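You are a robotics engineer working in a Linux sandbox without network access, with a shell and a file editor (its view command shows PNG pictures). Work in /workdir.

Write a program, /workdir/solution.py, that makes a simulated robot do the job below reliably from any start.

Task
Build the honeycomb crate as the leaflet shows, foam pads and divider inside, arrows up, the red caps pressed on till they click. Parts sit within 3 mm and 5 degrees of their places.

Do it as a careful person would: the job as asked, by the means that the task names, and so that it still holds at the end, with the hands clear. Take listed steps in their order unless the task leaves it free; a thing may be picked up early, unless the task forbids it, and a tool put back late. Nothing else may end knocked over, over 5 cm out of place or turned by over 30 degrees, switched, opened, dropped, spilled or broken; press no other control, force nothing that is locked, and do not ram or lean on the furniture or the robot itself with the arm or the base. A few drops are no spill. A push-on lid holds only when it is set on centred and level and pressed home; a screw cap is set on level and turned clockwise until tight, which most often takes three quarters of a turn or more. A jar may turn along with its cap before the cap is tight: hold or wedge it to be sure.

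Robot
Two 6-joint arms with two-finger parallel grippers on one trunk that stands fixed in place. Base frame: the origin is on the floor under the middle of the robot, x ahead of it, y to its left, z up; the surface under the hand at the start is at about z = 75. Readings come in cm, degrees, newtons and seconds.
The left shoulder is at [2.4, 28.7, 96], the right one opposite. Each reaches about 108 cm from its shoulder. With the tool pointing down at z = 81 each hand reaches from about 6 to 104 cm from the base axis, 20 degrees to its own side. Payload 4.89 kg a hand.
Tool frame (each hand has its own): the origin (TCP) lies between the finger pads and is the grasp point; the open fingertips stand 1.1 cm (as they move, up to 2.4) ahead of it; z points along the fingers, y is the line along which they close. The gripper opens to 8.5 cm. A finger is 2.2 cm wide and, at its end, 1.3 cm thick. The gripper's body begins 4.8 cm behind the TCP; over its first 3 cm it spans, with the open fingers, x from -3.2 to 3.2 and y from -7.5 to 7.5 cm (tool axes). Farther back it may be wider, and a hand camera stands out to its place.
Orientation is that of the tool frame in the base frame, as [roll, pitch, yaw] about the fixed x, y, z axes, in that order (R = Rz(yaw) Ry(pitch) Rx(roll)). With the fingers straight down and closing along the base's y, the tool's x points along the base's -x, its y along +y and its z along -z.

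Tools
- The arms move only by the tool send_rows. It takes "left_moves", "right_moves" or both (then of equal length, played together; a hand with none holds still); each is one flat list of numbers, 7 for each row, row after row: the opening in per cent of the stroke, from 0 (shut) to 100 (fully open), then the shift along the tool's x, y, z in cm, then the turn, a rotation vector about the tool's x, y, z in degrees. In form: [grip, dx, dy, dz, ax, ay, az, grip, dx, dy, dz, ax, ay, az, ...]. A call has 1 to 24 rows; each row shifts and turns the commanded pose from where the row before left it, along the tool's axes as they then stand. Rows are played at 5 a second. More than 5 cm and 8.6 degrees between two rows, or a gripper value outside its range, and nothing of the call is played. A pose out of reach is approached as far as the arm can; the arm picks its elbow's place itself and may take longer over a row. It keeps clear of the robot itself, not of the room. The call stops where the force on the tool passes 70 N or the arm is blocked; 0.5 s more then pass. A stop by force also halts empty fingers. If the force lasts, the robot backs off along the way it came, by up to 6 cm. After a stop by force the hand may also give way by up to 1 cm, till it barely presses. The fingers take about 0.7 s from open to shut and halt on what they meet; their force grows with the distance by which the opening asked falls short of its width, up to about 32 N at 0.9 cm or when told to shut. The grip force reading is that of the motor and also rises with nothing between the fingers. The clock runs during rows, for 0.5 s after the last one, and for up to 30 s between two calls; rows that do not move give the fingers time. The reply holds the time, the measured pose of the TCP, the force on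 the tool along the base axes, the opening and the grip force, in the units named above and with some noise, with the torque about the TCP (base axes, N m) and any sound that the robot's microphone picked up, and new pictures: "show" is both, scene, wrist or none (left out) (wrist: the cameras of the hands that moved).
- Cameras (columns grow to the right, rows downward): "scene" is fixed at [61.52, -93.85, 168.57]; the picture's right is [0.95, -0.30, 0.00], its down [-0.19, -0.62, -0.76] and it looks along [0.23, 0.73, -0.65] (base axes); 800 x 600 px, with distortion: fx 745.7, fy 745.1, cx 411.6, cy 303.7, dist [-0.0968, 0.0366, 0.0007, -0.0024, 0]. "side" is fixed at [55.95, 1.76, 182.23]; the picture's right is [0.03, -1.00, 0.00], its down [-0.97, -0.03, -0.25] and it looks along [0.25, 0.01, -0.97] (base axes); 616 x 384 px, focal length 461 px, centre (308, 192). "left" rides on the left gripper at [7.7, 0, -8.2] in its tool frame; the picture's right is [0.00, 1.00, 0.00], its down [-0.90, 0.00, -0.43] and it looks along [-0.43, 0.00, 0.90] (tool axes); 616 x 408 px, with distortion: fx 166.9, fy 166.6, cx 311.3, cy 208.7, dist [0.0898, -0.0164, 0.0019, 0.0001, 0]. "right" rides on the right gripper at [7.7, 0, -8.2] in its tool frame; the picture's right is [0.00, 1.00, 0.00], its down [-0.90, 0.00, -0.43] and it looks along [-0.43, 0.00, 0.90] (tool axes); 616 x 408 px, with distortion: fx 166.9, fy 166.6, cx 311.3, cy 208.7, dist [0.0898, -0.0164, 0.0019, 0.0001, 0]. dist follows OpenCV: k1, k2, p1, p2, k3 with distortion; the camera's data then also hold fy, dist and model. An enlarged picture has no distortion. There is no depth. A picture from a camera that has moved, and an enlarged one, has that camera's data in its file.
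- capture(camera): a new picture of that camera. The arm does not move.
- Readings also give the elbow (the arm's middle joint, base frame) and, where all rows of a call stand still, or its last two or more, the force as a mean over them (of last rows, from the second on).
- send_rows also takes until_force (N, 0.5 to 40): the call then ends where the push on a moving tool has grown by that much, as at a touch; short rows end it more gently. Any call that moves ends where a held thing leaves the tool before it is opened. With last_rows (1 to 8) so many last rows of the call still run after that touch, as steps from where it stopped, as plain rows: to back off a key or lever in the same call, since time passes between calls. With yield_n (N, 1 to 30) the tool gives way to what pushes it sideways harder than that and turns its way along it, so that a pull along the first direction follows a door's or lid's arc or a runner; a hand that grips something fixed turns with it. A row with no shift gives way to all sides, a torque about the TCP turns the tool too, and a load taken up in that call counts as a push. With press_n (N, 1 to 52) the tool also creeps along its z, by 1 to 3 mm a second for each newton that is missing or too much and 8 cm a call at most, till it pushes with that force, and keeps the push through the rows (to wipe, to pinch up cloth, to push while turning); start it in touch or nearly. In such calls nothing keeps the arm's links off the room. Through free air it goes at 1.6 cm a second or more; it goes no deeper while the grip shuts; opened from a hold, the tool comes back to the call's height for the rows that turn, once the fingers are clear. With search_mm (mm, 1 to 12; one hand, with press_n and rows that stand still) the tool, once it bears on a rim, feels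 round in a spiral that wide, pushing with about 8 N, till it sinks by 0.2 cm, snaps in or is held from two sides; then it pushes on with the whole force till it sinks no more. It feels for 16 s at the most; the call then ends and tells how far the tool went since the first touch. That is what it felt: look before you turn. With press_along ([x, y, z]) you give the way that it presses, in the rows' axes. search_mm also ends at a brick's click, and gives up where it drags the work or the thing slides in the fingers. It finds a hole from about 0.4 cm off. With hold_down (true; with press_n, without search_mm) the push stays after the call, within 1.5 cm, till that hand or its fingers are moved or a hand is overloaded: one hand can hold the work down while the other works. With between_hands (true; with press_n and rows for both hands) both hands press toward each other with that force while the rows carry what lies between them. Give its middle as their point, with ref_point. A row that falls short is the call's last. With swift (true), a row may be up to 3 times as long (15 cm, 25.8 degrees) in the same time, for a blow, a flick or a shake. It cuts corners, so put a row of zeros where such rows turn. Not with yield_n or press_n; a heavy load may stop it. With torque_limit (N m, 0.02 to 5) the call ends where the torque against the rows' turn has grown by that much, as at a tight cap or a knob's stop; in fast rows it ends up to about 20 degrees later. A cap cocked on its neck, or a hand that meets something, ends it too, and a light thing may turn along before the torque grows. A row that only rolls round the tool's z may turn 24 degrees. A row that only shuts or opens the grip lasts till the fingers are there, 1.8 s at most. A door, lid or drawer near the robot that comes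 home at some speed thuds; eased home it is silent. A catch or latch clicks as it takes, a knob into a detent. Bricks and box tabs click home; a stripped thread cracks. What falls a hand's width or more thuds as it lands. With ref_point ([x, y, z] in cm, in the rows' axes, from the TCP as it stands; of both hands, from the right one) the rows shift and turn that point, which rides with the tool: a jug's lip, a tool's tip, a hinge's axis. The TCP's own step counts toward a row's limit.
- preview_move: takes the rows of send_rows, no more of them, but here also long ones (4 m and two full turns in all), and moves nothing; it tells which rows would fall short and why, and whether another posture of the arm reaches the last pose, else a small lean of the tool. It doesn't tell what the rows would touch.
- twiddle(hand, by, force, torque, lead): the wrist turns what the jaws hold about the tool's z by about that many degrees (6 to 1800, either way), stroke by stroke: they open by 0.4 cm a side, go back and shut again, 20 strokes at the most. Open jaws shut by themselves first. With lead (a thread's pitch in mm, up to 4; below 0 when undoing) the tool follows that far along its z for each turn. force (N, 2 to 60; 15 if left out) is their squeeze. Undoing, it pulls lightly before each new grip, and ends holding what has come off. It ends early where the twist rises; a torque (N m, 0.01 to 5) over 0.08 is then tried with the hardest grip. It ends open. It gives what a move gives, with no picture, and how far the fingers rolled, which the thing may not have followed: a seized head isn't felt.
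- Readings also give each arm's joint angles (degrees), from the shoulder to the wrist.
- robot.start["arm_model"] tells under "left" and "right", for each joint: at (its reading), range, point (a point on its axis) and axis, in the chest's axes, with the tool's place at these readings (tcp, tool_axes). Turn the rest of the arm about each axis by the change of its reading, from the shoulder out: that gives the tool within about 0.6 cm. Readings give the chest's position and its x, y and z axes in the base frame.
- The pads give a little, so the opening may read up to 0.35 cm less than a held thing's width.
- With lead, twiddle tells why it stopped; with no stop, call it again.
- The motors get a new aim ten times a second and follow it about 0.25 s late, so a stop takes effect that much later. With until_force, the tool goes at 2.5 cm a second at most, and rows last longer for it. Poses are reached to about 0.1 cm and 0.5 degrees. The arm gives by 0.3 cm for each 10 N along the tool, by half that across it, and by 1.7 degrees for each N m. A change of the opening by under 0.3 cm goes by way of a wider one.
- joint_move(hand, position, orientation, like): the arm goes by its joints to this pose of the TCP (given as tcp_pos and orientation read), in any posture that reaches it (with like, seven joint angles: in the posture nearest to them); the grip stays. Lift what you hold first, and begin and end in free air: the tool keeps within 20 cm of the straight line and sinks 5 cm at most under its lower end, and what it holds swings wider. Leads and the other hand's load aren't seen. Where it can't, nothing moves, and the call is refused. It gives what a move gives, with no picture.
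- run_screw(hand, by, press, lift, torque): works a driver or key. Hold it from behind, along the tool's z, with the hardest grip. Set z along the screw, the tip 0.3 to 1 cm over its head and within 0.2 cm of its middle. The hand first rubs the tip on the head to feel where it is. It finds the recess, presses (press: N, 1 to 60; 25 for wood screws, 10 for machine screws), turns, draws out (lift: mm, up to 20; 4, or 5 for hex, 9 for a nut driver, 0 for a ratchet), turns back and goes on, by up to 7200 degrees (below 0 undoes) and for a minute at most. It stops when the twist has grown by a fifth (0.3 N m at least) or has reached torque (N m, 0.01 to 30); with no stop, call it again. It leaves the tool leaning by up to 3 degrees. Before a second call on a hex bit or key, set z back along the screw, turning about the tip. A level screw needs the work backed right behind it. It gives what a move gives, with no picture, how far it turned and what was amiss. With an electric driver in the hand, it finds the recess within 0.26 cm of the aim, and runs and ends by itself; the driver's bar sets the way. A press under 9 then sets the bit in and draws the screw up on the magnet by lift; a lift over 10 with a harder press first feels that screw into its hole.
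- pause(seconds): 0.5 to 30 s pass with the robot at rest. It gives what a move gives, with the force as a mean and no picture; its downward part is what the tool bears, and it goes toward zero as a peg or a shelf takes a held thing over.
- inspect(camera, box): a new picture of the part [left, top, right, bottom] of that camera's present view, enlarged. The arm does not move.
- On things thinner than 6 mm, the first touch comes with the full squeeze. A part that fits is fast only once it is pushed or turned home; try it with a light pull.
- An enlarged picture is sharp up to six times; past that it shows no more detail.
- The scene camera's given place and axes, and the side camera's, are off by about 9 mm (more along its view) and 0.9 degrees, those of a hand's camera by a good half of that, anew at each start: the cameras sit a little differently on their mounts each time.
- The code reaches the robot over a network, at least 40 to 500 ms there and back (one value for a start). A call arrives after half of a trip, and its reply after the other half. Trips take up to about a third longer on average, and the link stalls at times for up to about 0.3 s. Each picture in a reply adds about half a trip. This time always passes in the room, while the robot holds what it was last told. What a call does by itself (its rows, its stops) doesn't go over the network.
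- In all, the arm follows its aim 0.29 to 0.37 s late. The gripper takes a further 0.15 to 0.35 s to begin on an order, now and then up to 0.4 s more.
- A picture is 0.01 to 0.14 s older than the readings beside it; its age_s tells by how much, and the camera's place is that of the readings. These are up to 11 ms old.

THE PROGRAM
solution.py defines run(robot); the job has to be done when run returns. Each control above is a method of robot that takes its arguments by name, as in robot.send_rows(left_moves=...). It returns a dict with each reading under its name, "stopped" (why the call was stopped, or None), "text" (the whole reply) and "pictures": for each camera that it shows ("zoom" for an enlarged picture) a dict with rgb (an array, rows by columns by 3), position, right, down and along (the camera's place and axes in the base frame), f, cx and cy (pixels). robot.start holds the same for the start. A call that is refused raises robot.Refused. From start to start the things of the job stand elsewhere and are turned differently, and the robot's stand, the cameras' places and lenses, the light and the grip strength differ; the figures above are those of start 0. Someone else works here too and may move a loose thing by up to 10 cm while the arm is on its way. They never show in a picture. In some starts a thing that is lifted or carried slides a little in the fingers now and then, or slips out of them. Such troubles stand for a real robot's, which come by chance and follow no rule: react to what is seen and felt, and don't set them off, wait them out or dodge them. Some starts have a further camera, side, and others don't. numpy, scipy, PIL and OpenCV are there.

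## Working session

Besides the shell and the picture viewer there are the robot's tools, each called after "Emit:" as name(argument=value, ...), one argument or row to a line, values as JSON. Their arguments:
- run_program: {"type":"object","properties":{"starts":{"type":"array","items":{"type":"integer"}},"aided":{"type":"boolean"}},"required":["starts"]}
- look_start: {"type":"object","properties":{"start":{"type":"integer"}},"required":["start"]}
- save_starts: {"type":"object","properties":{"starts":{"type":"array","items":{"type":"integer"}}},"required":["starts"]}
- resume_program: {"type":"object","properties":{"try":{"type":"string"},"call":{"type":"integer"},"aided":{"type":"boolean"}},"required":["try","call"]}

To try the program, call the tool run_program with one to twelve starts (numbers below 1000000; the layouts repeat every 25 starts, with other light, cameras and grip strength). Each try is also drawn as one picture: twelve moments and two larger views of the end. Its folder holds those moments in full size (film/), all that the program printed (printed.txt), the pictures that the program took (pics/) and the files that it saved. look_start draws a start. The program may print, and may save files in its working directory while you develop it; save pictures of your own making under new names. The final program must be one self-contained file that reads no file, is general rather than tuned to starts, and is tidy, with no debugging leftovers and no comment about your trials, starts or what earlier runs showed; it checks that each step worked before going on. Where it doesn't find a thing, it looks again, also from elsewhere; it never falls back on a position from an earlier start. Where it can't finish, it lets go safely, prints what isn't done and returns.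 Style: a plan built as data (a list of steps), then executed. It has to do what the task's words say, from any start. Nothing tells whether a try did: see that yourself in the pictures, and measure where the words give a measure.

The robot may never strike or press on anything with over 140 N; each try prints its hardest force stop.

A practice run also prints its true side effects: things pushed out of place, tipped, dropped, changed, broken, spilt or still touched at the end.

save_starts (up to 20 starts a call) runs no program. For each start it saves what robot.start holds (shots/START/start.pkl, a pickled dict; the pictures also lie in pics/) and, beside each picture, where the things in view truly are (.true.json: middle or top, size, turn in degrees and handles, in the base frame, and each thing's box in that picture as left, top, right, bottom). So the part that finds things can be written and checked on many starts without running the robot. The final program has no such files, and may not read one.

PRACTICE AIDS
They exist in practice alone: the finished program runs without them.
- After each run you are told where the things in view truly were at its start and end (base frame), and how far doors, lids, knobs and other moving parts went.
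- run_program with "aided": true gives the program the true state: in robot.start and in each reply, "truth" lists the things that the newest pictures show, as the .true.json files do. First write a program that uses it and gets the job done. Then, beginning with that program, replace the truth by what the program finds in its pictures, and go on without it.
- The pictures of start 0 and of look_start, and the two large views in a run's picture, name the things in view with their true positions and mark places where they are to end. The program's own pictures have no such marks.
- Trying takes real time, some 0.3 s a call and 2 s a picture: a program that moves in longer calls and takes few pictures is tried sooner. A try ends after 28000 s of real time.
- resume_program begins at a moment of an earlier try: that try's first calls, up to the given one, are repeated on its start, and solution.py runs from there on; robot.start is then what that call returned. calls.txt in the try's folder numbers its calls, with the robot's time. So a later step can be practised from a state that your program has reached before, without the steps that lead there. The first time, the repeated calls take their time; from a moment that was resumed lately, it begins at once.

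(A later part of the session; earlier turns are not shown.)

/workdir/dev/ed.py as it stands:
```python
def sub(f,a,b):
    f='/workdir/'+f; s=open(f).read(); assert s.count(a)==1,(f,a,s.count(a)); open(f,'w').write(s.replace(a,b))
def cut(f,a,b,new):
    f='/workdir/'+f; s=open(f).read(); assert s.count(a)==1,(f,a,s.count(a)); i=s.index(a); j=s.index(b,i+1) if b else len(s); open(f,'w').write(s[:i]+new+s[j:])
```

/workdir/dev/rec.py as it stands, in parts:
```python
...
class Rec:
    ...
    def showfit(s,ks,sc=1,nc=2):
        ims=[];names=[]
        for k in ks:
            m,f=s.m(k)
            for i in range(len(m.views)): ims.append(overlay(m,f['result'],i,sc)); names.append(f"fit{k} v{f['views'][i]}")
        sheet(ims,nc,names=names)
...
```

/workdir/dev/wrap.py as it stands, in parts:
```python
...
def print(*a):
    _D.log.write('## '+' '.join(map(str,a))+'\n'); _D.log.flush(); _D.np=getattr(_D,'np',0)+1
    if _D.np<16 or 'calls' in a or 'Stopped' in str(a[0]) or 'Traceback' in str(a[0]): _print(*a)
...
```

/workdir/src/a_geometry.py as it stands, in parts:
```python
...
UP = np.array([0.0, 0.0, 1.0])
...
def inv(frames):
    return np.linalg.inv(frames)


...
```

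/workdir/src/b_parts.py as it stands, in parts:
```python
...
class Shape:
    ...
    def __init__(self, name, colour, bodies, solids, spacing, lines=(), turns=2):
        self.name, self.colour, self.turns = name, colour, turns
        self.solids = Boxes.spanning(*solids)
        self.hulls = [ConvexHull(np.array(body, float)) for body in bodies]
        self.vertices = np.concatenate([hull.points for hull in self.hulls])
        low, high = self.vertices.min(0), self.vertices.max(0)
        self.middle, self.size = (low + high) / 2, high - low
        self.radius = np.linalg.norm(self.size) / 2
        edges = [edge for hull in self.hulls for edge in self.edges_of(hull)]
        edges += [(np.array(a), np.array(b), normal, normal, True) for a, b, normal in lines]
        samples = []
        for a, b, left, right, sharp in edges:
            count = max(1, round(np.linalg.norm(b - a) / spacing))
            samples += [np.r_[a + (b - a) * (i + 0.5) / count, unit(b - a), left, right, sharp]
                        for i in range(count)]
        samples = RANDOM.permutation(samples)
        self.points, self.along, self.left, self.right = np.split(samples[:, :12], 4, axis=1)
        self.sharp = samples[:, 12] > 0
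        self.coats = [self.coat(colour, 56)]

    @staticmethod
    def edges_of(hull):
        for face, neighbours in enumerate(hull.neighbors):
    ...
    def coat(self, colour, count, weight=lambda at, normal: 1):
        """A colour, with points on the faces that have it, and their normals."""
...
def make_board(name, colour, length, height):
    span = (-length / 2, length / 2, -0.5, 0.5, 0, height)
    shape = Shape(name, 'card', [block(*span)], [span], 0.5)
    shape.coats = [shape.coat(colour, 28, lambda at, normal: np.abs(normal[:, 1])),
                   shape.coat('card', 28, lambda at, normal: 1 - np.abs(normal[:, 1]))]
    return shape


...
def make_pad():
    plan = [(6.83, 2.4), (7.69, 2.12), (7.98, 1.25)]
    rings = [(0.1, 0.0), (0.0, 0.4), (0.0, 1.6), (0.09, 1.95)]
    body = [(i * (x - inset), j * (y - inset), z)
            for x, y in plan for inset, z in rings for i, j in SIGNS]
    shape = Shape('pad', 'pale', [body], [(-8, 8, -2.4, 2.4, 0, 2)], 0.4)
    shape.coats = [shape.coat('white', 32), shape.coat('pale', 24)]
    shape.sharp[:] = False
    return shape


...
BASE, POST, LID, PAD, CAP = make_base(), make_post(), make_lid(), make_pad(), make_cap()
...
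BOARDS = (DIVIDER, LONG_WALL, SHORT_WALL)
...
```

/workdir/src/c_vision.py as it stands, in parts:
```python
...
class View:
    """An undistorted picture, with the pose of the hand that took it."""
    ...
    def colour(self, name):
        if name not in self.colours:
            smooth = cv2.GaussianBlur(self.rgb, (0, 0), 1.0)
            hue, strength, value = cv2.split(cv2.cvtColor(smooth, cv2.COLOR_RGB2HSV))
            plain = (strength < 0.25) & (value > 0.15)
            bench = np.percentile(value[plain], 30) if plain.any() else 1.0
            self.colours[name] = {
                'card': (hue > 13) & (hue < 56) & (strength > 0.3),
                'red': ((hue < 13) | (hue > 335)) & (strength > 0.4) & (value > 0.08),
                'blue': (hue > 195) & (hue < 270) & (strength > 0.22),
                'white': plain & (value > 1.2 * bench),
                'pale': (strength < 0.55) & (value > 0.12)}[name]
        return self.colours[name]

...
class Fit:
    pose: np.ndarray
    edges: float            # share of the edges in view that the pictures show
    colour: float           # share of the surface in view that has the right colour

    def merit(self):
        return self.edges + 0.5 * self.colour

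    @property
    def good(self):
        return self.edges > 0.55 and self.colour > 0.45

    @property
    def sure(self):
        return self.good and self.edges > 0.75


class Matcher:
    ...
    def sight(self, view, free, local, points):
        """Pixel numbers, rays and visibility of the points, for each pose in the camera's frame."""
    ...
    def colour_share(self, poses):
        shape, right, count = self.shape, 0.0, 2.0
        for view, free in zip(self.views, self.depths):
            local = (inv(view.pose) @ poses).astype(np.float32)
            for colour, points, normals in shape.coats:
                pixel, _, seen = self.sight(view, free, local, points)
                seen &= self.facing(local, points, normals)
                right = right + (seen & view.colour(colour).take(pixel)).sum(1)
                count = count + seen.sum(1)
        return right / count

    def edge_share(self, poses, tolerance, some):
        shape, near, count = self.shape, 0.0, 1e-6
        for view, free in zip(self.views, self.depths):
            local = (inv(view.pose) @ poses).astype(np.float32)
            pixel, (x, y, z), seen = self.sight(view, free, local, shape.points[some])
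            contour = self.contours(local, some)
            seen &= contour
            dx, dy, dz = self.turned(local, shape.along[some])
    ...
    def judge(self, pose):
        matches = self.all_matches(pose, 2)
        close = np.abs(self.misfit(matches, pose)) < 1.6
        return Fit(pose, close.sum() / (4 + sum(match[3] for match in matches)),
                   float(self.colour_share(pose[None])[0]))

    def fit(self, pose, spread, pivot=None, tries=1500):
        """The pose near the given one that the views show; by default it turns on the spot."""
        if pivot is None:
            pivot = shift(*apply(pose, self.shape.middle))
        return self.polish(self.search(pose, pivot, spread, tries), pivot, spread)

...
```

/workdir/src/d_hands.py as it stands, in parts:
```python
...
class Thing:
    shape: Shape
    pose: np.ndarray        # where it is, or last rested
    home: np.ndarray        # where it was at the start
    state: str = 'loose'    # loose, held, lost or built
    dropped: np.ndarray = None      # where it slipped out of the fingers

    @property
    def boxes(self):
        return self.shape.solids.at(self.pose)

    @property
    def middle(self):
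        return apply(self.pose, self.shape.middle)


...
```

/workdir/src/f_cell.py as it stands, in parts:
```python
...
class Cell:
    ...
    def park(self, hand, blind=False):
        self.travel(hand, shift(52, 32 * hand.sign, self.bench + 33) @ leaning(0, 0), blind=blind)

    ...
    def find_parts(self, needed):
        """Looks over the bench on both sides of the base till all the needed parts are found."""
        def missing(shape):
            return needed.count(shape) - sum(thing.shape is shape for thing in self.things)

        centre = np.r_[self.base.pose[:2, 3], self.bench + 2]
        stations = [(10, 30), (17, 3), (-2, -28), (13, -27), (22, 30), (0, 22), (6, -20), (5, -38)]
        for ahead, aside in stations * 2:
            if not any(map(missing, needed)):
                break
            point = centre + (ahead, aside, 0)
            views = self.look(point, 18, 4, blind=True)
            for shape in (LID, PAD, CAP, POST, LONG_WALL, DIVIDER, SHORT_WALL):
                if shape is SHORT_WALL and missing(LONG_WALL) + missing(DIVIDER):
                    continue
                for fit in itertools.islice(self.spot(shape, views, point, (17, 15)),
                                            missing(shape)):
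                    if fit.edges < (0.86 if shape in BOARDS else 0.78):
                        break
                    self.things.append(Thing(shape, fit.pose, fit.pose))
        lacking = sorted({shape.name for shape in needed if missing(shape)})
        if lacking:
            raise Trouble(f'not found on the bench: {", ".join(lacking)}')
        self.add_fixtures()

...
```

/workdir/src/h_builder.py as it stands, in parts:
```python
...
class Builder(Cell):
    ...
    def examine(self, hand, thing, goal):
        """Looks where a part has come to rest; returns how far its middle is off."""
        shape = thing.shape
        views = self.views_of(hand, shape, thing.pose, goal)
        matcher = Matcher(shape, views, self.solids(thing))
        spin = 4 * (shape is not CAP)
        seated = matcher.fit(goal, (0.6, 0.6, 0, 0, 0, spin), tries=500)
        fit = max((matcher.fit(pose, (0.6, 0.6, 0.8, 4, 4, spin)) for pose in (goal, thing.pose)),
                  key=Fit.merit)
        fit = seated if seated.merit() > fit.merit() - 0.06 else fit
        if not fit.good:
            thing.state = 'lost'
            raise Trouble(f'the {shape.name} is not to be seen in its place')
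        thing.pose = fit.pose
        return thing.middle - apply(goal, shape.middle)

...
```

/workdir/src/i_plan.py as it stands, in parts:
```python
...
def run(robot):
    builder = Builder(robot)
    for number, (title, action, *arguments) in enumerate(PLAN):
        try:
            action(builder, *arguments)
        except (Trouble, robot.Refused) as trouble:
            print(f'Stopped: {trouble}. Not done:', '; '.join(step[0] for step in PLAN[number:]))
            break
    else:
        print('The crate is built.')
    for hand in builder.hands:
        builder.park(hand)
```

View /workdir/start0/pics/000_scene.png

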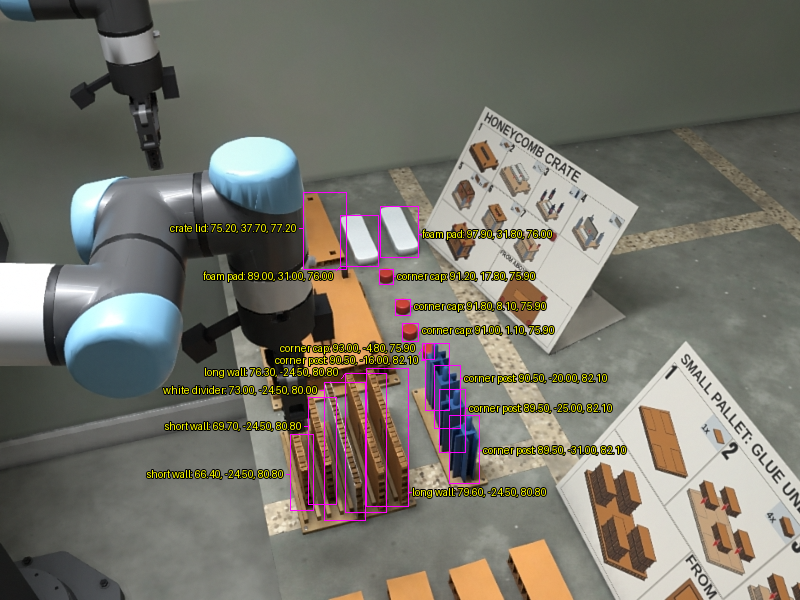

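View /workdir/runs/015_start0/film.png

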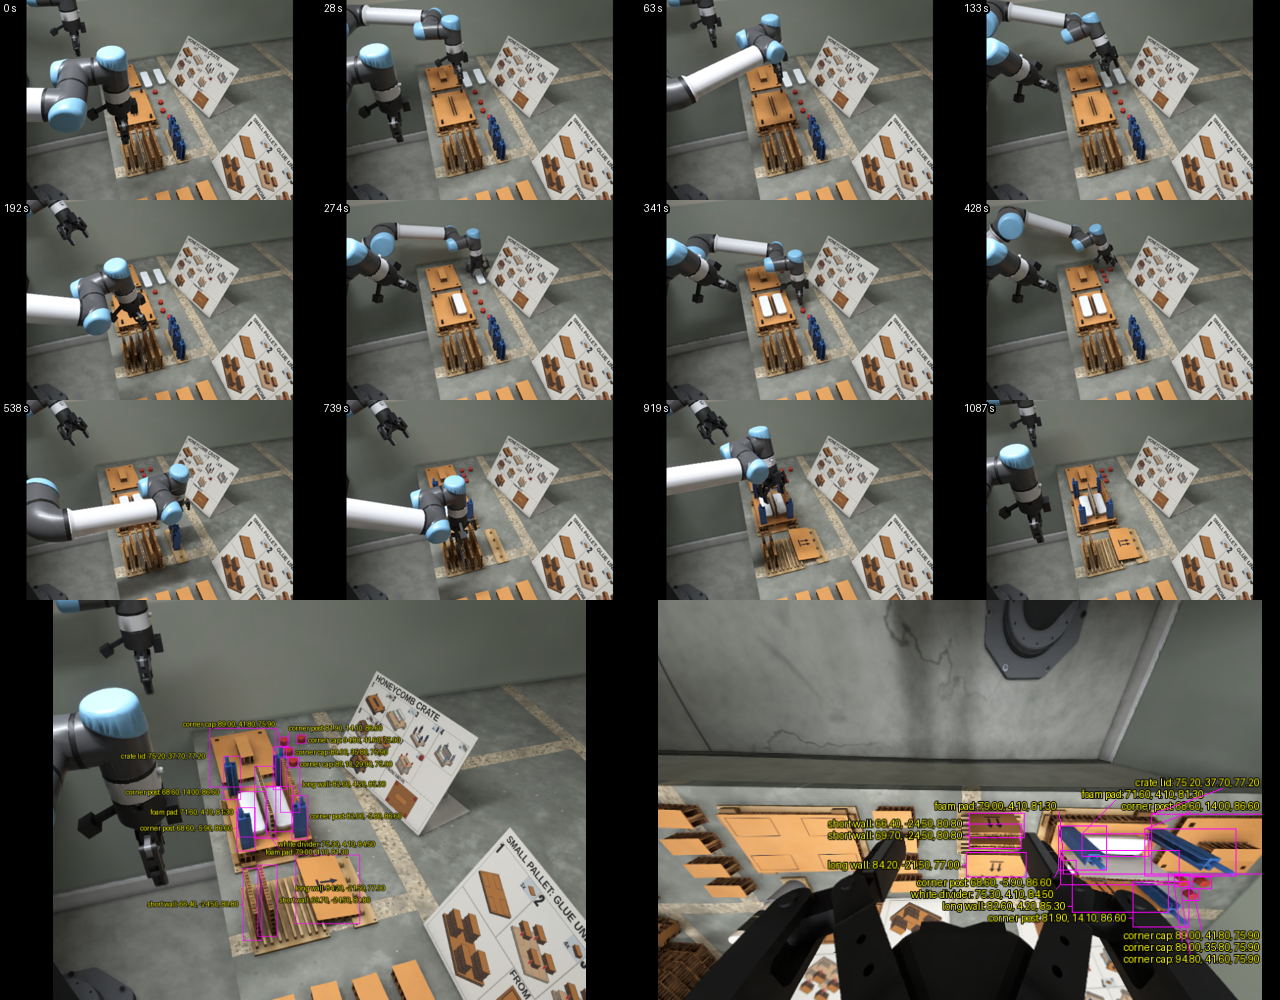

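```bash
cd /workdir && cat dev/t.py; for r in runs/0*; do if [ -f $r/printed.txt ]; then echo $r; grep -i -E "left the|slip|thud|slid" $r/printed.txt | cut -c1-200 | head -5; fi; done; head -5 runs/015_start0/calls.txt | cut -c1-300; tail -3 runs/015_start0/calls.txt | cut -c1-300
```

```text
import sys,glob,pickle,time
src=''.join(open(f).read() for f in sorted(glob.glob('/workdir/src/[a-z]_*.py')))
exec(compile(src,'sol','exec'),globals())
np.set_printoptions(precision=3,suppress=True,linewidth=170)
def tool_of(st,h):
    T=np.eye(4); T[:3,3]=st[h+'_tcp_pos']; T[:3,:3]=Rotation.from_euler('xyz',st[h+'_orientation'],degrees=True).as_matrix(); return T
def load(f,h,cam):
    d=pickle.load(open(f,'rb')); st=d['state']
    body=Boxes.join([gripper_boxes(st[k+'_width']).at(tool_of(st,k)) for k in ('left','right')])
    v=View(d['pic'],cam,tool_of(st,h),body); v.st=st; v.raw=d['pic']['rgb']; return v
def overlay(m,pose,i=0,sc=2,shade=True):
    v=m.views[i]; im=(np.clip(v.rgb,0,1)**.8*255).astype(np.uint8)[:,:,::-1].copy()
    im=cv2.resize(im,None,fx=sc,fy=sc,interpolation=cv2.INTER_CUBIC)
    shape=m.shape; local=(inv(v.pose)@pose)[None].astype(np.float32)
    seen=m.sight(v,m.depths[i],local,shape.points)[2][0]&m.contours(local,...)[0]
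    seen[seen]=~shape.hides(inv(local[0])[:3,3],shape.points[seen])
    pts,edges,normals,n=m.matches(v,m.depths[i],pose,2)
    ok={tuple(p) for p,e,nn in zip(pts,edges,normals) if abs((v.project(apply(pose,[p]))[0]-e)@nn)<1.6}
    for p,q in zip(shape.points[seen],v.project(apply(pose,shape.points[seen]))):
        cv2.circle(im,tuple(int(x) for x in ((q+.5)*sc-.5)*16),int(16*max(1,sc*.6)),(0,255,0) if tuple(p) in ok else (255,0,255),-1,cv2.LINE_AA,4)
    if shade:
        d=cv2.resize(m.depths[i],None,fx=sc,fy=sc,interpolation=cv2.INTER_NEAREST)[:im.shape[0],:im.shape[1]]
        cs,_=cv2.findContours((d<1000).astype(np.uint8),cv2.RETR_LIST,cv2.CHAIN_APPROX_SIMPLE); cv2.drawContours(im,cs,-1,(255,255,0),1)
    return im
def sheet(ims,nc,out='/tmp/m2.png',names=None):
    h=max(i.shape[0] for i in ims); w=max(i.shape[1] for i in ims)
    c=np.zeros(((len(ims)+nc-1)//nc*h,nc*w,3),np.uint8)
    for k,i in enumerate(ims):
        y,x=k//nc*h,k%nc*w; c[y:y+i.shape[0],x:x+i.shape[1]]=i
        if names: cv2.putText(c,names[k],(x+4,y+14),0,.5,(0,255,255),1)
    cv2.imwrite(out,c)
def show(T): return np.r_[T[:3,3],Rotation.from_matrix(T[:3,:3]).as_euler('xyz',degrees=True)]
def geofit(make,x0,sets,reaches=(8,5,3,2,2),prior=1.):
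    """make(x)->list of convex bodies with stable vertex order; sets=[(views,pose)]"""
    x=np.array(x0,float)
    for reach in reaches:
        sh=make(x); V0=np.concatenate([h.points for h in sh.hulls]); data=[]
        # express each sample as a blend of its edge's two vertices
        E=[]; off=0
        for h in sh.hulls:
            for a,b,*_ in Shape.edges_of(h):
                ia=off+np.argmin(np.linalg.norm(h.points-a,axis=1)); ib=off+np.argmin(np.linalg.norm(h.points-b,axis=1)); E.append((ia,ib))
            off+=len(h.points)
        E=np.array(E); A,B=V0[E[:,0]],V0[E[:,1]]
        for views,pose in sets:
            m=Matcher(sh,views)
            for v,(p,e,n,c) in zip(views,m.all_matches(pose,reach)):
                t=(((p[:,None]-A)*(B-A)).sum(2)/((B-A)**2).sum(1)).clip(0,1)
                k=np.linalg.norm(A+t[...,None]*(B-A)-p[:,None],axis=2).argmin(1)
                data.append((v,pose,E[k],t[np.arange(len(p)),k][:,None],e,n))
        def res(y):
            V=np.concatenate([h.points for h in make(y).hulls])
            return np.concatenate([((v.project(apply(pose,V[k[:,0]]*(1-t)+V[k[:,1]]*t))-e)*n).sum(1) for v,pose,k,t,e,n in data]+[(y-x0)*prior])
        r=least_squares(res,x,loss='cauchy',f_scale=reach/3,diff_step=1e-4,max_nfev=10); x=r.x
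        print(x,len(r.fun),np.median(np.abs(r.fun)).round(2))
    return x
cams={h:Camera(e) for h,e in pickle.load(open('/workdir/dev/cams0.pkl','rb')).items()}
def L(n,run='007'):
    f=f'runs/{run}_start0/{n}.pkl'
    d=pickle.load(open(f,'rb')); pos=np.array(d['pic']['position'])
    h=min(('left','right'),key=lambda h:np.linalg.norm(np.array(d['state'][h+'_tcp_pos'])-pos))
    return load(f,h,cams[h])
def wire(v,boxes,im=None,sc=1,col=(0,255,255)):
    if im is None:
        im=(np.clip(v.rgb,0,1)**.5*255).astype(np.uint8)[:,:,::-1].copy(); im=cv2.resize(im,None,fx=sc,fy=sc,interpolation=cv2.INTER_CUBIC)
    for c in boxes.corners():
        loc=apply(inv(v.pose),c); q=(v.project(c)+.5)*sc-.5
        for i in range(8):
            for b in (1,2,4):
                if not i&b and min(loc[i,2],loc[i|b,2])>.5: cv2.line(im,tuple(int(x) for x in q[i]),tuple(int(x) for x in q[i|b]),col,1,cv2.LINE_AA)
    return im
runs/004_start0
runs/005_start0
runs/006_start0
runs/006_start3
runs/007_start0
runs/008_start0
runs/009_start0
runs/010_start0
runs/011_start0
runs/011_start1
runs/011_start2
   # 250 heard: thud
   # 250 stopped in row 10 (right hand): the held thing left the tool; the commanded pose is now the measured one
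   # 280 heard: thud
runs/011_start3
runs/011_start4
   # 179 stopped in row 8 (right hand): the held thing left the tool; the commanded pose is now the measured one
runs/011_start5
   # 11 stopped in row 7 (left hand): the held thing left the tool; the commanded pose is now the measured one
   # 309 heard: thud
runs/012_start0
runs/012_start8
runs/013_start0
Stopped: the post could not be fitted. Not done: set a corner post; set a corner post; set a corner post; set a corner post; stand the divider; slide in a long wall; slide in a long wall; slide in a s
runs/013_start8
Stopped: not found on the bench: post. Not done: find the parts; lay a foam pad; lay a foam pad; bring the caps within reach; set a corner post; set a corner post; set a corner post; set a corner post
runs/014_start0
  #202 left [94.49, 41.51, 79.89] [0.3 0.3 0.1] stopped in row 20 (left hand): the held thing left the tool; the comma []
the cap slipped out of the fingers; trying again
Stopped: the post could not be fitted. Not done: set a corner post; set a corner post; set a corner post; set a corner post; stand the divider; slide in a long wall; slide in a long wall; slide in a s
runs/014_start8
Stopped: not found on the bench: divider. Not done: find the parts; lay a foam pad; lay a foam pad; bring the caps within reach; set a corner post; set a corner post; set a corner post; set a corner p
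runs/015_start0
  #376 right [74.55, -11.19, 102.82] [ 1.  -1.9 -0.9] stopped in row 12 (right hand): the held thing left the tool; the comm ['heard: thud']
the long wall slipped out of the fingers; trying again
Stopped: the long wall could not be fitted. Not done: slide in a long wall; slide in a short wall; slide in a short wall; put on the lid; press on a cap; press on a cap; press on a cap; press on a cap
runs/015_start8
Stopped: not found on the bench: pad. Not done: find the parts; lay a foam pad; lay a foam pad; bring the caps within reach; set a corner post; set a corner post; set a corner post; set a corner post;
1 3.0 s send_rows
2 5.8 s send_rows
3 9.6 s send_rows
4 9.9 s inspect
5 14.4 s send_rows
422 1057.0 s inspect
423 1082.2 s send_rows
424 1086.4 s send_rows
```

```bash
cd /workdir && grep "discover pad" runs/015_start8/log.txt | sed -E 's/ +/ /g' | cut -c1-170 | head -40; grep "discover" runs/015_start0/log.txt | sed -E 's/ +/ /g' | cut -c1-150 | head -40
```

```text
 fit16 discover pad v[13, 14, 15, 16] [88.8 30.36 75.01 0. 0. 87.67] e=0.97 c=0.95 err [-0. -0.04 -0.01] tilt 0.0/0
 fit17 discover pad v[13, 14, 15, 16] [88.8 30.36 75.01 0. 0. 87.67] e=0.97 c=0.95 err [-0. -0.04 -0.01] tilt 0.0/0
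 fit18 discover pad v[13, 14, 15, 16] [ 99.11 31.53 75.01 0. 0. 105.69] e=0.71 c=0.91 err [ 0.01 -0.17 -0.01] tilt 0.0/0
 fit19 discover pad v[13, 14, 15, 16] [ 99.11 31.53 75.01 0. 0. 105.64] e=0.71 c=0.91 err [ 0.01 -0.17 -0.01] tilt 0.0/0
 fit22 discover pad v[17, 18, 19, 20] [105.11 11.7 75.01 0. 0. 89.47] e=0.65 c=0.95 err [ 6.01 -20. -0.01] tilt 0.0/0
 fit23 discover pad v[17, 18, 19, 20] [105.1 11.69 75.01 0. 0. 89.48] e=0.65 c=0.95 err [ 6. -20.01 -0.01] tilt 0.0/0
 fit33 discover pad v[21, 22, 23, 24] [ 68.67 -12.44 75.01 0. 0. -0.18] e=0.54 c=0.74 err [-20.13 -42.84 -0.01] tilt 0.0/0
 fit34 discover pad v[21, 22, 23, 24] [ 72.83 -12.48 75.01 0. 0. -0.5 ] e=0.58 c=0.65 err [-15.97 -42.88 -0.01] tilt 0.0/0
 fit53 discover pad v[25, 26, 27, 28] [105.05 -30.57 75.01 0. 0. 89.94] e=0.54 c=0.93 err [ 5.95 -62.27 -0.01] tilt 0.0/0
 fit54 discover pad v[29, 30, 31, 32] [ 99.11 31.65 75.01 0. 0. 105.58] e=0.71 c=0.86 err [ 0.01 -0.05 -0.01] tilt 0.0/0
 fit55 discover pad v[29, 30, 31, 32] [ 99.11 31.65 75.01 0. 0. 105.58] e=0.71 c=0.86 err [ 0.01 -0.05 -0.01] tilt 0.0/0
 fit56 discover pad v[33, 34, 35, 36] [77.95 20.95 75.01 0. 0. -0.97] e=0.62 c=0.97 err [-10.85 -9.45 -0.01] tilt 0.0/0
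 fit57 discover pad v[33, 34, 35, 36] [73.47 21. 75.01 0. 0. -0.39] e=0.58 c=0.96 err [-15.33 -9.4 -0.01] tilt 0.0/0
 fit58 discover pad v[37, 38, 39, 40] [ 84.16 -22.3 75.01 0. 0. 88.82] e=0.71 c=0.59 err [ -4.64 -52.7 -0.01] tilt 0.0/0
 fit59 discover pad v[37, 38, 39, 40] [ 84.16 -22.31 75.01 0. 0. 88.86] e=0.70 c=0.59 err [ -4.64 -52.71 -0.01] tilt 0.0/0
 fit60 discover pad v[41, 42, 43, 44] [ 84.39 -21.87 75.01 0. 0. 89.88] e=0.69 c=0.83 err [ -4.41 -52.27 -0.01] tilt 0.0/0
 fit61 discover pad v[41, 42, 43, 44] [ 84.39 -21.87 75.01 0. 0. 89.88] e=0.68 c=0.83 err [ -4.41 -52.27 -0.01] tilt 0.0/0
 fit62 discover pad v[45, 46, 47, 48] [ 99.1 31.52 75.01 0. 0. 105.72] e=0.69 c=0.94 err [-0. -0.18 -0.01] tilt 0.0/0
 fit63 discover pad v[45, 46, 47, 48] [ 99.1 31.52 75.01 0. 0. 105.71] e=0.69 c=0.94 err [-0. -0.18 -0.01] tilt 0.0/0
 fit64 discover pad v[49, 50, 51, 52] [105.11 11.61 75.01 0. 0. 89.57] e=0.66 c=0.94 err [ 6.01 -20.09 -0.01] tilt 0.0/0
 fit65 discover pad v[49, 50, 51, 52] [105.11 11.61 75.01 0. 0. 89.57] e=0.66 c=0.94 err [ 6.01 -20.09 -0.01] tilt 0.0/0
 fit66 discover pad v[53, 54, 55, 56] [ 68.48 -12.59 75.01 0. 0. -0.18] e=0.52 c=0.75 err [-20.32 -42.99 -0.01] tilt 0.0/0
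 fit67 discover pad v[57, 58, 59, 60] [104.99 -30.11 75.01 0. 0. 89.86] e=0.57 c=0.87 err [ 5.89 -61.81 -0.01] tilt 0.0/0
 fit68 discover pad v[57, 58, 59, 60] [104.99 -30.12 75.01 0. 0. 89.87] e=0.56 c=0.87 err [ 5.89 -61.82 -0.01] tilt 0.0/0
 fit69 discover pad v[61, 62, 63, 64] [ 99.58 31.78 75.01 0. 0. 109.86] e=0.64 c=0.97 err [ 0.48 0.08 -0.01] tilt 0.0/0
 fit70 discover pad v[61, 62, 63, 64] [ 99.57 31.78 75.01 0. 0. 109.82] e=0.63 c=0.97 err [ 0.47 0.08 -0.01] tilt 0.0/0
 fit71 discover pad v[65, 66, 67, 68] [72.6 20.89 75.01 0. 0. -0.24] e=0.54 c=0.94 err [-16.2 -9.51 -0.01] tilt 0.0/0
 fit72 discover pad v[69, 70, 71, 72] [100.55 -29.42 75.01 0. 0. 63.44] e=0.71 c=0.94 err [ 11.75 -59.82 -0.01] tilt 0.0/0
 fit73 discover pad v[69, 70, 71, 72] [100.58 -29.41 75.01 0. 0. 63.12] e=0.69 c=0.94 err [ 11.78 -59.81 -0.01] tilt 0.0/0
 fit74 discover pad v[73, 74, 75, 76] [ 99.1 -24.86 75.01 0. 0. 90.59] e=0.68 c=0.98 err [ 10.3 -55.26 -0.01] tilt 0.0/0
 fit75 discover pad v[73, 74, 75, 76] [ 99.1 -24.86 75.01 0. 0. 90.59] e=0.67 c=0.98 err [ 10.3 -55.26 -0.01] tilt 0.0/0
 fit0 discover base v[0] [75.04 3.32 80.31 0. 0. 90.19] e=0.97 c=0.94 
 fit1 discover base v[0] [75.04 3.32 80.31 0. 0. 90.19] e=0.97 c=0.94 
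 fit14 discover lid v[13, 14, 15, 16] [75.23 37.8 74.97 0. 0. 90.88] e=0.98 c=0.98 err [0.03 0.1 0.02] tilt 0.0/0
 fit15 discover lid v[13, 14, 15, 16] [75.23 37.8 74.97 0. 0. 90.88] e=0.98 c=0.98 err [0.03 0.1 0.02] tilt 0.0/0
 fit16 discover pad v[13, 14, 15, 16] [88.99 30.96 74.97 0. 0. 89.53] e=0.87 c=0.92 err [-0.01 -0.04 -0.06] tilt 0.0/0
 fit17 discover pad v[13, 14, 15, 16] [88.99 30.96 74.97 0. 0. 89.53] e=0.87 c=0.92 err [-0.01 -0.04 -0.06] tilt 0.0/0
 fit18 discover pad v[13, 14, 15, 16] [97.8 31.69 74.97 0. 0. 88.05] e=0.83 c=0.86 err [-0.1 -0.11 -0.06] tilt 0.0/0
 fit19 discover pad v[13, 14, 15, 16] [97.8 31.69 74.97 0. 0. 88.05] e=0.83 c=0.86 err [-0.1 -0.11 -0.06] tilt 0.0/0
 fit20 discover long wall v[13, 14, 15, 16] [ 75.43 18.1 75.77 0. 0. 178.99] e=0.46 c=0.65 err [-0.87 42.6 -0.06] tilt 0.0/0
 fit21 discover divider v[13, 14, 15, 16] [84.74 37.07 75.77 0. 0. 90.72] e=0.48 c=0.76 err [11.74 61.57 0.02] tilt 0.0/0
 fit22 discover cap v[17, 18, 19, 20] [91.25 17.8 74.97 0. 0. 0. ] e=0.96 c=0.83 err [ 0.05 -0. -0.03] tilt 0.0/0
 fit23 discover cap v[17, 18, 19, 20] [91.73 8.06 74.97 0. 0. 0. ] e=0.94 c=0.85 err [-0.07 -0.04 -0.03] tilt 0.0/0
 fit24 discover cap v[17, 18, 19, 20] [91.73 8.06 74.97 0. 0. 0. ] e=0.94 c=0.85 err [-0.07 -0.04 -0.03] tilt 0.0/0
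 fit25 discover cap v[17, 18, 19, 20] [90.92 1.12 74.97 0. 0. 0. ] e=0.95 c=0.82 err [-0.08 0.02 -0.03] tilt 0.0/0
 fit26 discover cap v[17, 18, 19, 20] [90.92 1.12 74.97 0. 0. 0. ] e=0.95 c=0.82 err [-0.08 0.02 -0.03] tilt 0.0/0
 fit27 discover cap v[17, 18, 19, 20] [90.92 1.12 74.97 0. 0. 0. ] e=0.95 c=0.82 err [-0.08 0.02 -0.03] tilt 0.0/0
 fit28 discover cap v[17, 18, 19, 20] [92.85 -4.83 74.97 0. 0. 0. ] e=0.95 c=0.78 err [-0.15 -0.03 -0.03] tilt 0.0/0
 fit29 discover cap v[17, 18, 19, 20] [92.85 -4.83 74.97 0. 0. 0. ] e=0.95 c=0.78 err [-0.15 -0.03 -0.03] tilt 0.0/0
 fit30 discover divider v[17, 18, 19, 20] [74.68 17.81 75.77 0. 0. -0.15] e=0.50 c=0.95 err [ 1.68 42.31 0.02] tilt 0.0/0
 fit31 discover post v[21, 22, 23, 24] [ 90.02 -25.51 75.77 0. 0. -1.22] e=0.89 c=0.84 err [1.08 0.03 0.02] tilt 0.0/0
 fit32 discover post v[21, 22, 23, 24] [ 90.04 -25.52 75.77 0. 0. 89.97] e=0.88 c=0.81 err [-0.01 0.03 0.02] tilt 0.0/0
 fit33 discover post v[21, 22, 23, 24] [ 89.98 -30.48 75.77 0. 0. 179.98] e=0.92 c=0.79 err [-0.07 -0.03 0.02] tilt 0.0/0
 fit34 discover post v[21, 22, 23, 24] [ 89.98 -30.47 75.77 0. 0. -89.63] e=0.87 c=0.76 err [ 1.04 -0.02 0.02] tilt 0.0/0
 fit35 discover post v[21, 22, 23, 24] [ 90.05 -15.5 75.77 0. 0. -90.57] e=0.88 c=0.90 err [ 0.09 -0.05 0.02] tilt 0.0/0
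 fit36 discover post v[21, 22, 23, 24] [ 90.06 -15.5 75.77 0. 0. -90.48] e=0.87 c=0.90 err [ 0.1 -0.05 0.02] tilt 0.0/0
 fit37 discover post v[21, 22, 23, 24] [ 90.02 -20.52 75.77 0. 0. 0.31] e=0.90 c=0.88 err [0.06 0.03 0.02] tilt 0.0/0
 fit38 discover post v[21, 22, 23, 24] [ 90.02 -20.52 75.77 0. 0. 0.14] e=0.89 c=0.88 err [0.06 0.03 0.02] tilt 0.0/0
 fit39 discover long wall v[21, 22, 23, 24] [ 76.31 -24.52 75.77 0. 0. 89.72] e=0.94 c=0.86 err [ 0.01 -0.02 -0.06] tilt 0.0/0
 fit40 discover long wall v[21, 22, 23, 24] [ 76.31 -24.52 75.77 0. 0. 89.73] e=0.94 c=0.85 err [ 0.01 -0.02 -0.06] tilt 0.0/0
 fit41 discover long wall v[21, 22, 23, 24] [ 79.56 -24.47 75.77 0. 0. 89.92] e=0.98 c=0.88 err [-0.04 0.03 -0.06] tilt 0.0/0
 fit42 discover long wall v[21, 22, 23, 24] [ 79.56 -24.47 75.77 0. 0. 89.92] e=0.98 c=0.88 err [-0.04 0.03 -0.06] tilt 0.0/0
 fit43 discover divider v[21, 22, 23, 24] [ 73.1 -24.49 75.77 0. 0. 89.89] e=0.96 c=0.82 err [0.1 0.01 0.02] tilt 0.0/0
 fit44 discover divider v[21, 22, 23, 24] [ 73.1 -24.49 75.77 0. 0. 89.9 ] e=0.95 c=0.82 err [0.1 0.01 0.02] tilt 0.0/0
 fit45 discover short wall v[21, 22, 23, 24] [ 69.69 -24.51 75.77 0. 0. 89.98] e=0.95 c=0.98 err [-0.01 -0.01 -0.06] tilt 0.0/0
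 fit46 discover short wall v[21, 22, 23, 24] [ 69.69 -24.52 75.77 0. 0. 89.98] e=0.95 c=0.98 err [-0.01 -0.02 -0.06] tilt 0.0/0
 fit47 discover short wall v[21, 22, 23, 24] [ 66.38 -24.49 75.77 0. 0. 90.27] e=0.94 c=0.94 err [-0.02 0.01 -0.06] tilt 0.0/0
 fit48 discover short wall v[21, 22, 23, 24] [ 66.38 -24.49 75.77 0. 0. 90.22] e=0.94 c=0.94 err [-0.02 0.01 -0.06] tilt 0.0/0
 fit118 discover post v[57, 58, 59] [ 89.99 -25.49 75.77 0. 0. 89.51] e=0.88 c=0.72 err [-0.06 0.06 0.02] tilt 0.0/0
 fit119 discover post v[57, 58, 59] [ 89.97 -25.5 75.77 0. 0. -1.43] e=0.82 c=0.66 err [1.04 0.04 0.02] tilt 0.0/0
 fit179 discover long wall v[90, 91, 92] [ 69.67 -25.24 75.77 0. 0. 90.26] e=0.86 c=0.90 err [-14.53 -3.74 3.74] tilt 0.0/98
```

```bash
cd /workdir && cat > /tmp/a.py <<'E'
exec(open('/workdir/dev/rec.py').read())
r=Rec('015_start8'); r.showfit([18],1,2)
E
python3 /tmp/a.py
```

```text
(no output)
```

View /tmp/m2.png

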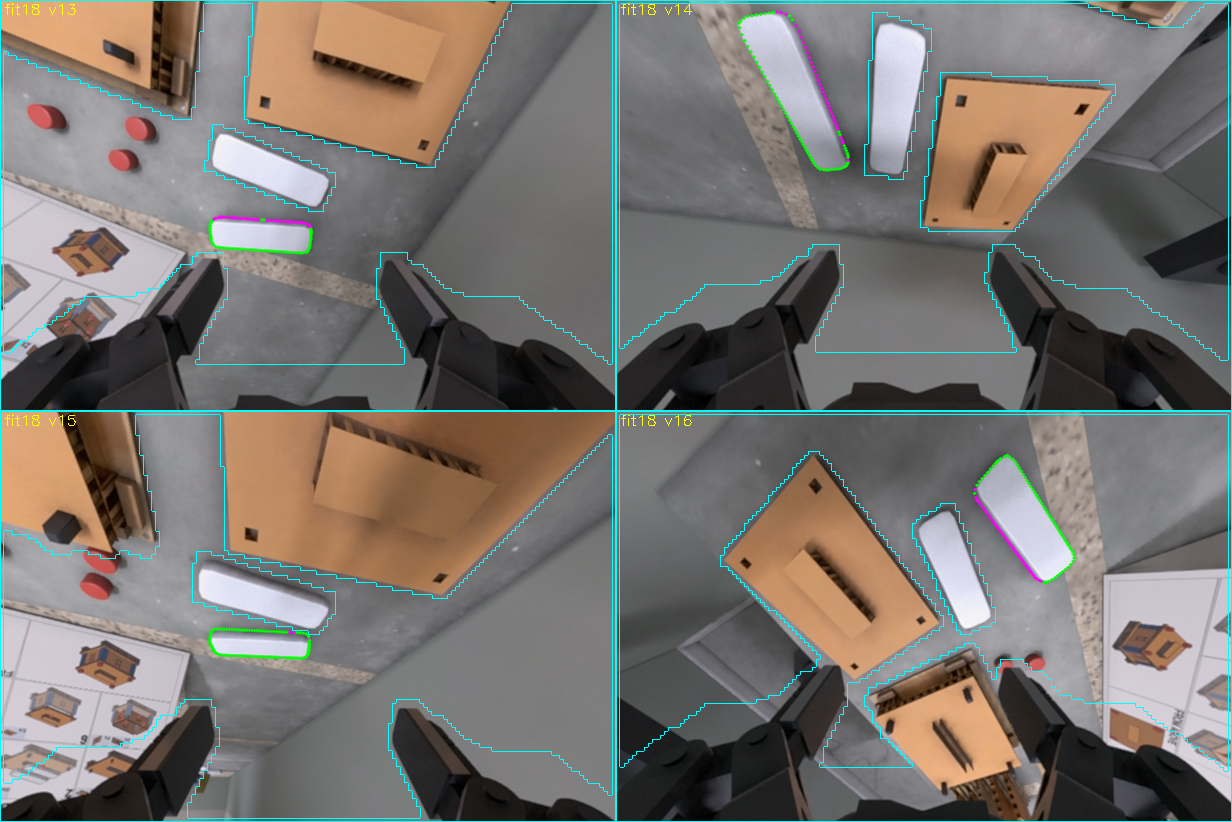

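```bash
cd /workdir && cat > /tmp/a.py <<'E'
exec(open('/workdir/dev/rec.py').read())
_c=View.colour
def col(s,n):
    return ~_c(s,'white') if n=='dim' else _c(s,n)
View.colour=col
halo=np.array([(x,y,1) for x in np.linspace(-7,7,8) for y in (3.8,-3.8)]+[(x,y,1) for x in (9.4,-9.4) for y in (-1.5,0,1.5)])
top=PAD.coat('white',32,lambda at,n:np.abs(n[:,2]))
old=PAD.coats
for run in ('015_start8','015_start0','014_start8'):
    r=Rec(run); seen=set()
    for k,f in enumerate(r.r['fits']):
        if f['shape']!='pad': continue
        key=(tuple(f['views']),tuple(f['result'][:2,3].round(0)))
        if key in seen: continue
        seen.add(key)
        m,f=r.m(k); out=[]
        for coats in (old,[top],[('dim',halo,np.tile(UP,(len(halo),1)))]):
            PAD.coats=coats; out.append(m.colour_share(f['result'][None])[0])
        print(run,k,f['kind'],f['result'][:3,3].round(1),round(f['edges'],2),np.round(out,2))
E
python3 /tmp/a.py
```

```text
015_start8 16 discover [88.8 30.4 75. ] 0.97 [0.95 0.97 0.47]
015_start8 18 discover [99.1 31.5 75. ] 0.71 [0.91 0.97 0.45]
015_start8 22 discover [105.1  11.7  75. ] 0.65 [0.95 0.85 0.29]
015_start8 33 discover [ 68.7 -12.4  75. ] 0.54 [0.74 0.47 0.71]
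015_start8 34 discover [ 72.8 -12.5  75. ] 0.58 [0.65 0.4  0.79]
015_start8 53 discover [105.  -30.6  75. ] 0.54 [0.93 0.82 0.58]
015_start8 54 discover [99.1 31.6 75. ] 0.71 [0.86 0.95 0.48]
015_start8 56 discover [78.  20.9 75. ] 0.62 [0.97 0.97 0.23]
015_start8 57 discover [73.5 21.  75. ] 0.58 [0.96 0.97 0.13]
015_start8 58 discover [ 84.2 -22.3  75. ] 0.71 [0.59 0.19 0.76]
015_start8 60 discover [ 84.4 -21.9  75. ] 0.69 [0.83 0.73 0.58]
015_start8 62 discover [99.1 31.5 75. ] 0.69 [0.94 0.97 0.4 ]
015_start8 64 discover [105.1  11.6  75. ] 0.66 [0.94 0.88 0.28]
015_start8 66 discover [ 68.5 -12.6  75. ] 0.52 [0.75 0.45 0.51]
015_start8 67 discover [105.  -30.1  75. ] 0.57 [0.87 0.78 0.54]
015_start8 69 discover [99.6 31.8 75. ] 0.64 [0.97 0.97 0.56]
015_start8 71 discover [72.6 20.9 75. ] 0.54 [0.94 0.94 0.18]
015_start8 72 discover [100.5 -29.4  75. ] 0.71 [0.94 0.94 0.15]
015_start8 74 discover [ 99.1 -24.9  75. ] 0.68 [0.98 0.91 0.11]
015_start0 16 discover [89. 31. 75.] 0.87 [0.92 0.97 0.65]
015_start0 18 discover [97.8 31.7 75. ] 0.83 [0.86 0.97 0.6 ]
015_start0 49 fit [89. 31. 75.] 0.96 [0.91 0.89 0.5 ]
015_start0 53 fit [79.   3.9 84.3] 0.9 [0.67 0.72 0.84]
015_start0 55 fit [78.9  4.  80.3] 0.95 [0.88 0.81 0.94]
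015_start0 58 fit [97.9 31.7 75. ] 0.96 [0.86 0.61 0.42]
015_start0 62 fit [71.5  4.1 84.4] 0.87 [0.69 0.65 0.59]
015_start0 64 fit [71.6  4.1 80.3] 0.96 [0.8  0.73 0.94]
014_start8 16 discover [88.8 30.4 75. ] 0.92 [0.93 0.97 0.45]
014_start8 18 discover [99.1 31.6 75. ] 0.66 [0.89 0.97 0.49]
014_start8 21 discover [103.3   8.1  75. ] 0.54 [0.83 0.88 0.19]
014_start8 31 discover [105.  -29.3  75. ] 0.62 [0.88 0.73 0.41]
014_start8 48 discover [ 84.3 -24.7  75. ] 0.8 [0.71 0.56 0.58]
```

```bash
cd /workdir && cat > /tmp/a.py <<'E'
exec(open('/workdir/dev/rec.py').read())
def outshines(self,pose):
    _,face,_=self.shape.coats[0]
    face=face*(1,1,0)+(0,0,2)
    ring=np.array([(x,y,1) for x in np.linspace(-7,7,8) for y in (3.8,-3.8)]+[(x,y,1) for x in (9.4,-9.4) for y in (-1.5,0,1.5)])
    darker=[]
    for view,free in zip(self.views,self.depths):
        local=(inv(view.pose)@pose)[None].astype(np.float32)
        tones=[]
        for points in (face,ring):
            pixel,_,seen=self.sight(view,free,local,points)
            tones.append(view.tones[...,2].take(pixel[seen]))
        if len(tones[0])>5: darker+=list(tones[1]<0.85*np.median(tones[0]))
    return np.mean(darker)
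for run in ('015_start8','015_start0','014_start8','013_start8'):
    r=Rec(run); seen=set()
    for k,f in enumerate(r.r['fits']):
        if f['shape']!='pad': continue
        key=(tuple(f['views']),tuple(f['result'][:2,3].round(0)))
        if key in seen: continue
        seen.add(key)
        m,f=r.m(k)
        print(run,k,f['kind'],f['result'][:3,3].round(1),round(f['edges'],2),round(outshines(m,f['result']),2))
E
python3 /tmp/a.py
```

```text
015_start8 16 discover [88.8 30.4 75. ] 0.97 1.0
015_start8 18 discover [99.1 31.5 75. ] 0.71 1.0
015_start8 22 discover [105.1  11.7  75. ] 0.65 0.24
015_start8 33 discover [ 68.7 -12.4  75. ] 0.54 0.65
015_start8 34 discover [ 72.8 -12.5  75. ] 0.58 0.65
015_start8 53 discover [105.  -30.6  75. ] 0.54 0.25
015_start8 54 discover [99.1 31.6 75. ] 0.71 1.0
015_start8 56 discover [78.  20.9 75. ] 0.62 0.36
015_start8 57 discover [73.5 21.  75. ] 0.58 0.18
015_start8 58 discover [ 84.2 -22.3  75. ] 0.71 0.28
015_start8 60 discover [ 84.4 -21.9  75. ] 0.69 0.37
015_start8 62 discover [99.1 31.5 75. ] 0.69 1.0
015_start8 64 discover [105.1  11.6  75. ] 0.66 0.3
015_start8 66 discover [ 68.5 -12.6  75. ] 0.52 0.31
015_start8 67 discover [105.  -30.1  75. ] 0.57 0.28
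015_start8 69 discover [99.6 31.8 75. ] 0.64 0.91
015_start8 71 discover [72.6 20.9 75. ] 0.54 0.23
015_start8 72 discover [100.5 -29.4  75. ] 0.71 0.26
015_start8 74 discover [ 99.1 -24.9  75. ] 0.68 0.14
015_start0 16 discover [89. 31. 75.] 0.87 1.0
015_start0 18 discover [97.8 31.7 75. ] 0.83 0.92
015_start0 49 fit [89. 31. 75.] 0.96 0.77
015_start0 53 fit [79.   3.9 84.3] 0.9 0.86
015_start0 55 fit [78.9  4.  80.3] 0.95 1.0
015_start0 58 fit [97.9 31.7 75. ] 0.96 0.73
015_start0 62 fit [71.5  4.1 84.4] 0.87 0.44
015_start0 64 fit [71.6  4.1 80.3] 0.96 0.9
014_start8 16 discover [88.8 30.4 75. ] 0.92 1.0
014_start8 18 discover [99.1 31.6 75. ] 0.66 1.0
014_start8 21 discover [103.3   8.1  75. ] 0.54 0.15
014_start8 31 discover [105.  -29.3  75. ] 0.62 0.19
014_start8 48 discover [ 84.3 -24.7  75. ] 0.8 0.11
013_start8 20 discover [99.1 31.6 75. ] 0.72 0.98
013_start8 22 discover [100.3  31.5  75. ] 0.56 0.98
013_start8 28 discover [105.1   7.2  75. ] 0.59 0.52
013_start8 31 discover [105.1   9.3  75. ] 0.58 0.53
013_start8 32 discover [105.1  11.1  75. ] 0.57 0.42
013_start8 45 discover [ 86.3 -36.3  75. ] 0.43 0.52
013_start8 67 discover [88.8 30.3 75. ] 0.76 0.94
013_start8 69 discover [105.1   3.   75. ] 0.51 0.6
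013_start8 73 discover [99.1 31.7 75. ] 0.8 1.0
013_start8 74 discover [99.5 30.2 75. ] 0.68 0.91
013_start8 76 discover [100.2  28.1  75. ] 0.6 0.83
```

```bash
cd /workdir && cat > /tmp/e.py <<'E'
exec(open('/workdir/dev/ed.py').read())
sub('src/b_parts.py',"""        self.coats = [self.coat(colour, 56)]
""","""        self.coats = [self.coat(colour, 56)]
        self.halo = None        # points around a bright part, where the pictures are darker
        self.proof = 0.78, 0.5  # the shares of edges and colour by which it is surely known
""")
sub('src/b_parts.py',"""    shape.coats = [shape.coat('white', 32), shape.coat('pale', 24)]
    shape.sharp[:] = False
""","""    shape.coats = [shape.coat('pale', 24, lambda at, normal: np.abs(normal[:, 2]))]
    shape.halo = np.array([(x, y, 1) for x in range(-7, 8, 2) for y in (3.8, -3.8)]
                          + [(x, y, 1) for x in (9.4, -9.4) for y in (-1.5, 0, 1.5)])
    shape.sharp[:], shape.proof = False, (0.62, 0.85)
""")
sub('src/b_parts.py',"""                   shape.coat('card', 28, lambda at, normal: 1 - np.abs(normal[:, 1]))]
""","""                   shape.coat('card', 28, lambda at, normal: 1 - np.abs(normal[:, 1]))]
    shape.proof = 0.86, 0.5
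""")
cut('src/c_vision.py',"            plain = (strength < 0.25)","            self.colours[name] = {","")
sub('src/c_vision.py',"""                'white': plain & (value > 1.2 * bench),
""","")
sub('src/c_vision.py',"""                count = count + seen.sum(1)
        return right / count
""","""                count = count + seen.sum(1)
            if shape.halo is not None:
                blue = view.tones[..., 2]
                own = (seen * blue.take(pixel)).sum(1) / (seen.sum(1) + 1e-6)
                pixel, _, seen = self.sight(view, free, local, shape.halo)
                seen &= own[:, None] > 0
                right = right + (seen & (blue.take(pixel) < 0.85 * own[:, None])).sum(1)
                count = count + seen.sum(1)
        return right / count
""")
sub('src/c_vision.py',"""    pose: np.ndarray
    edges: float ""","""    shape: Shape
    pose: np.ndarray
    edges: float """)
sub('src/c_vision.py',"return self.good and self.edges > 0.75","return self.edges > self.shape.proof[0] and self.colour > self.shape.proof[1]")
sub('src/c_vision.py',"return Fit(pose, close.sum()","return Fit(self.shape, pose, close.sum()")
sub('src/f_cell.py',"if fit.edges < (0.86 if shape in BOARDS else 0.78):","if not fit.sure:")
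sub('src/h_builder.py',"fit.merit() - 0.06 else fit","fit.merit() - 0.12 else fit")
sub('src/i_plan.py',"""        builder.park(hand)""","""        try:
            builder.park(hand)
        except Trouble as trouble:
            print(f'The {hand.side} hand stays where it is: {trouble}.')""")
E
python3 /tmp/e.py; cat > /tmp/a.py <<'E'
exec(open('/workdir/dev/rec.py').read())
for run in ('015_start8','015_start0','014_start8','013_start8'):
    r=Rec(run); seen=set()
    for k,f in enumerate(r.r['fits']):
        if f['shape']!='pad': continue
        key=(tuple(f['views']),tuple(f['result'][:2,3].round(0)))
        if key in seen: continue
        seen.add(key)
        m,f=r.m(k); g=m.judge(f['result'])
        if g.sure or g.colour>.75 or f['kind']=='fit': print(run,k,f['kind'],f['result'][:3,3].round(1),round(g.edges,2),round(g.colour,2),g.sure)
E
python3 /tmp/a.py; dev/build.sh
```

```text
015_start8 16 discover [88.8 30.4 75. ] 0.97 0.99 True
015_start8 18 discover [99.1 31.5 75. ] 0.71 0.97 True
015_start8 33 discover [ 68.7 -12.4  75. ] 0.54 0.78 False
015_start8 34 discover [ 72.8 -12.5  75. ] 0.58 0.76 False
015_start8 54 discover [99.1 31.6 75. ] 0.71 0.99 True
015_start8 62 discover [99.1 31.5 75. ] 0.69 0.98 True
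015_start8 69 discover [99.6 31.8 75. ] 0.64 0.98 True
015_start0 16 discover [89. 31. 75.] 0.87 0.98 True
015_start0 18 discover [97.8 31.7 75. ] 0.83 0.96 True
015_start0 49 fit [89. 31. 75.] 0.96 0.94 True
015_start0 53 fit [79.   3.9 84.3] 0.9 0.96 True
015_start0 55 fit [78.9  4.  80.3] 0.95 0.96 True
015_start0 58 fit [97.9 31.7 75. ] 0.96 0.89 True
015_start0 62 fit [71.5  4.1 84.4] 0.87 0.78 False
015_start0 64 fit [71.6  4.1 80.3] 0.96 0.96 True
014_start8 16 discover [88.8 30.4 75. ] 0.92 0.98 True
014_start8 18 discover [99.1 31.6 75. ] 0.66 0.98 True
013_start8 20 discover [99.1 31.6 75. ] 0.72 0.97 True
013_start8 22 discover [100.3  31.5  75. ] 0.57 0.95 False
013_start8 67 discover [88.8 30.3 75. ] 0.73 0.94 True
013_start8 73 discover [99.1 31.7 75. ] 0.81 0.98 True
013_start8 74 discover [99.5 30.2 75. ] 0.67 0.94 True
013_start8 76 discover [100.2  28.1  75. ] 0.6 0.87 False
1670 solution.py
```

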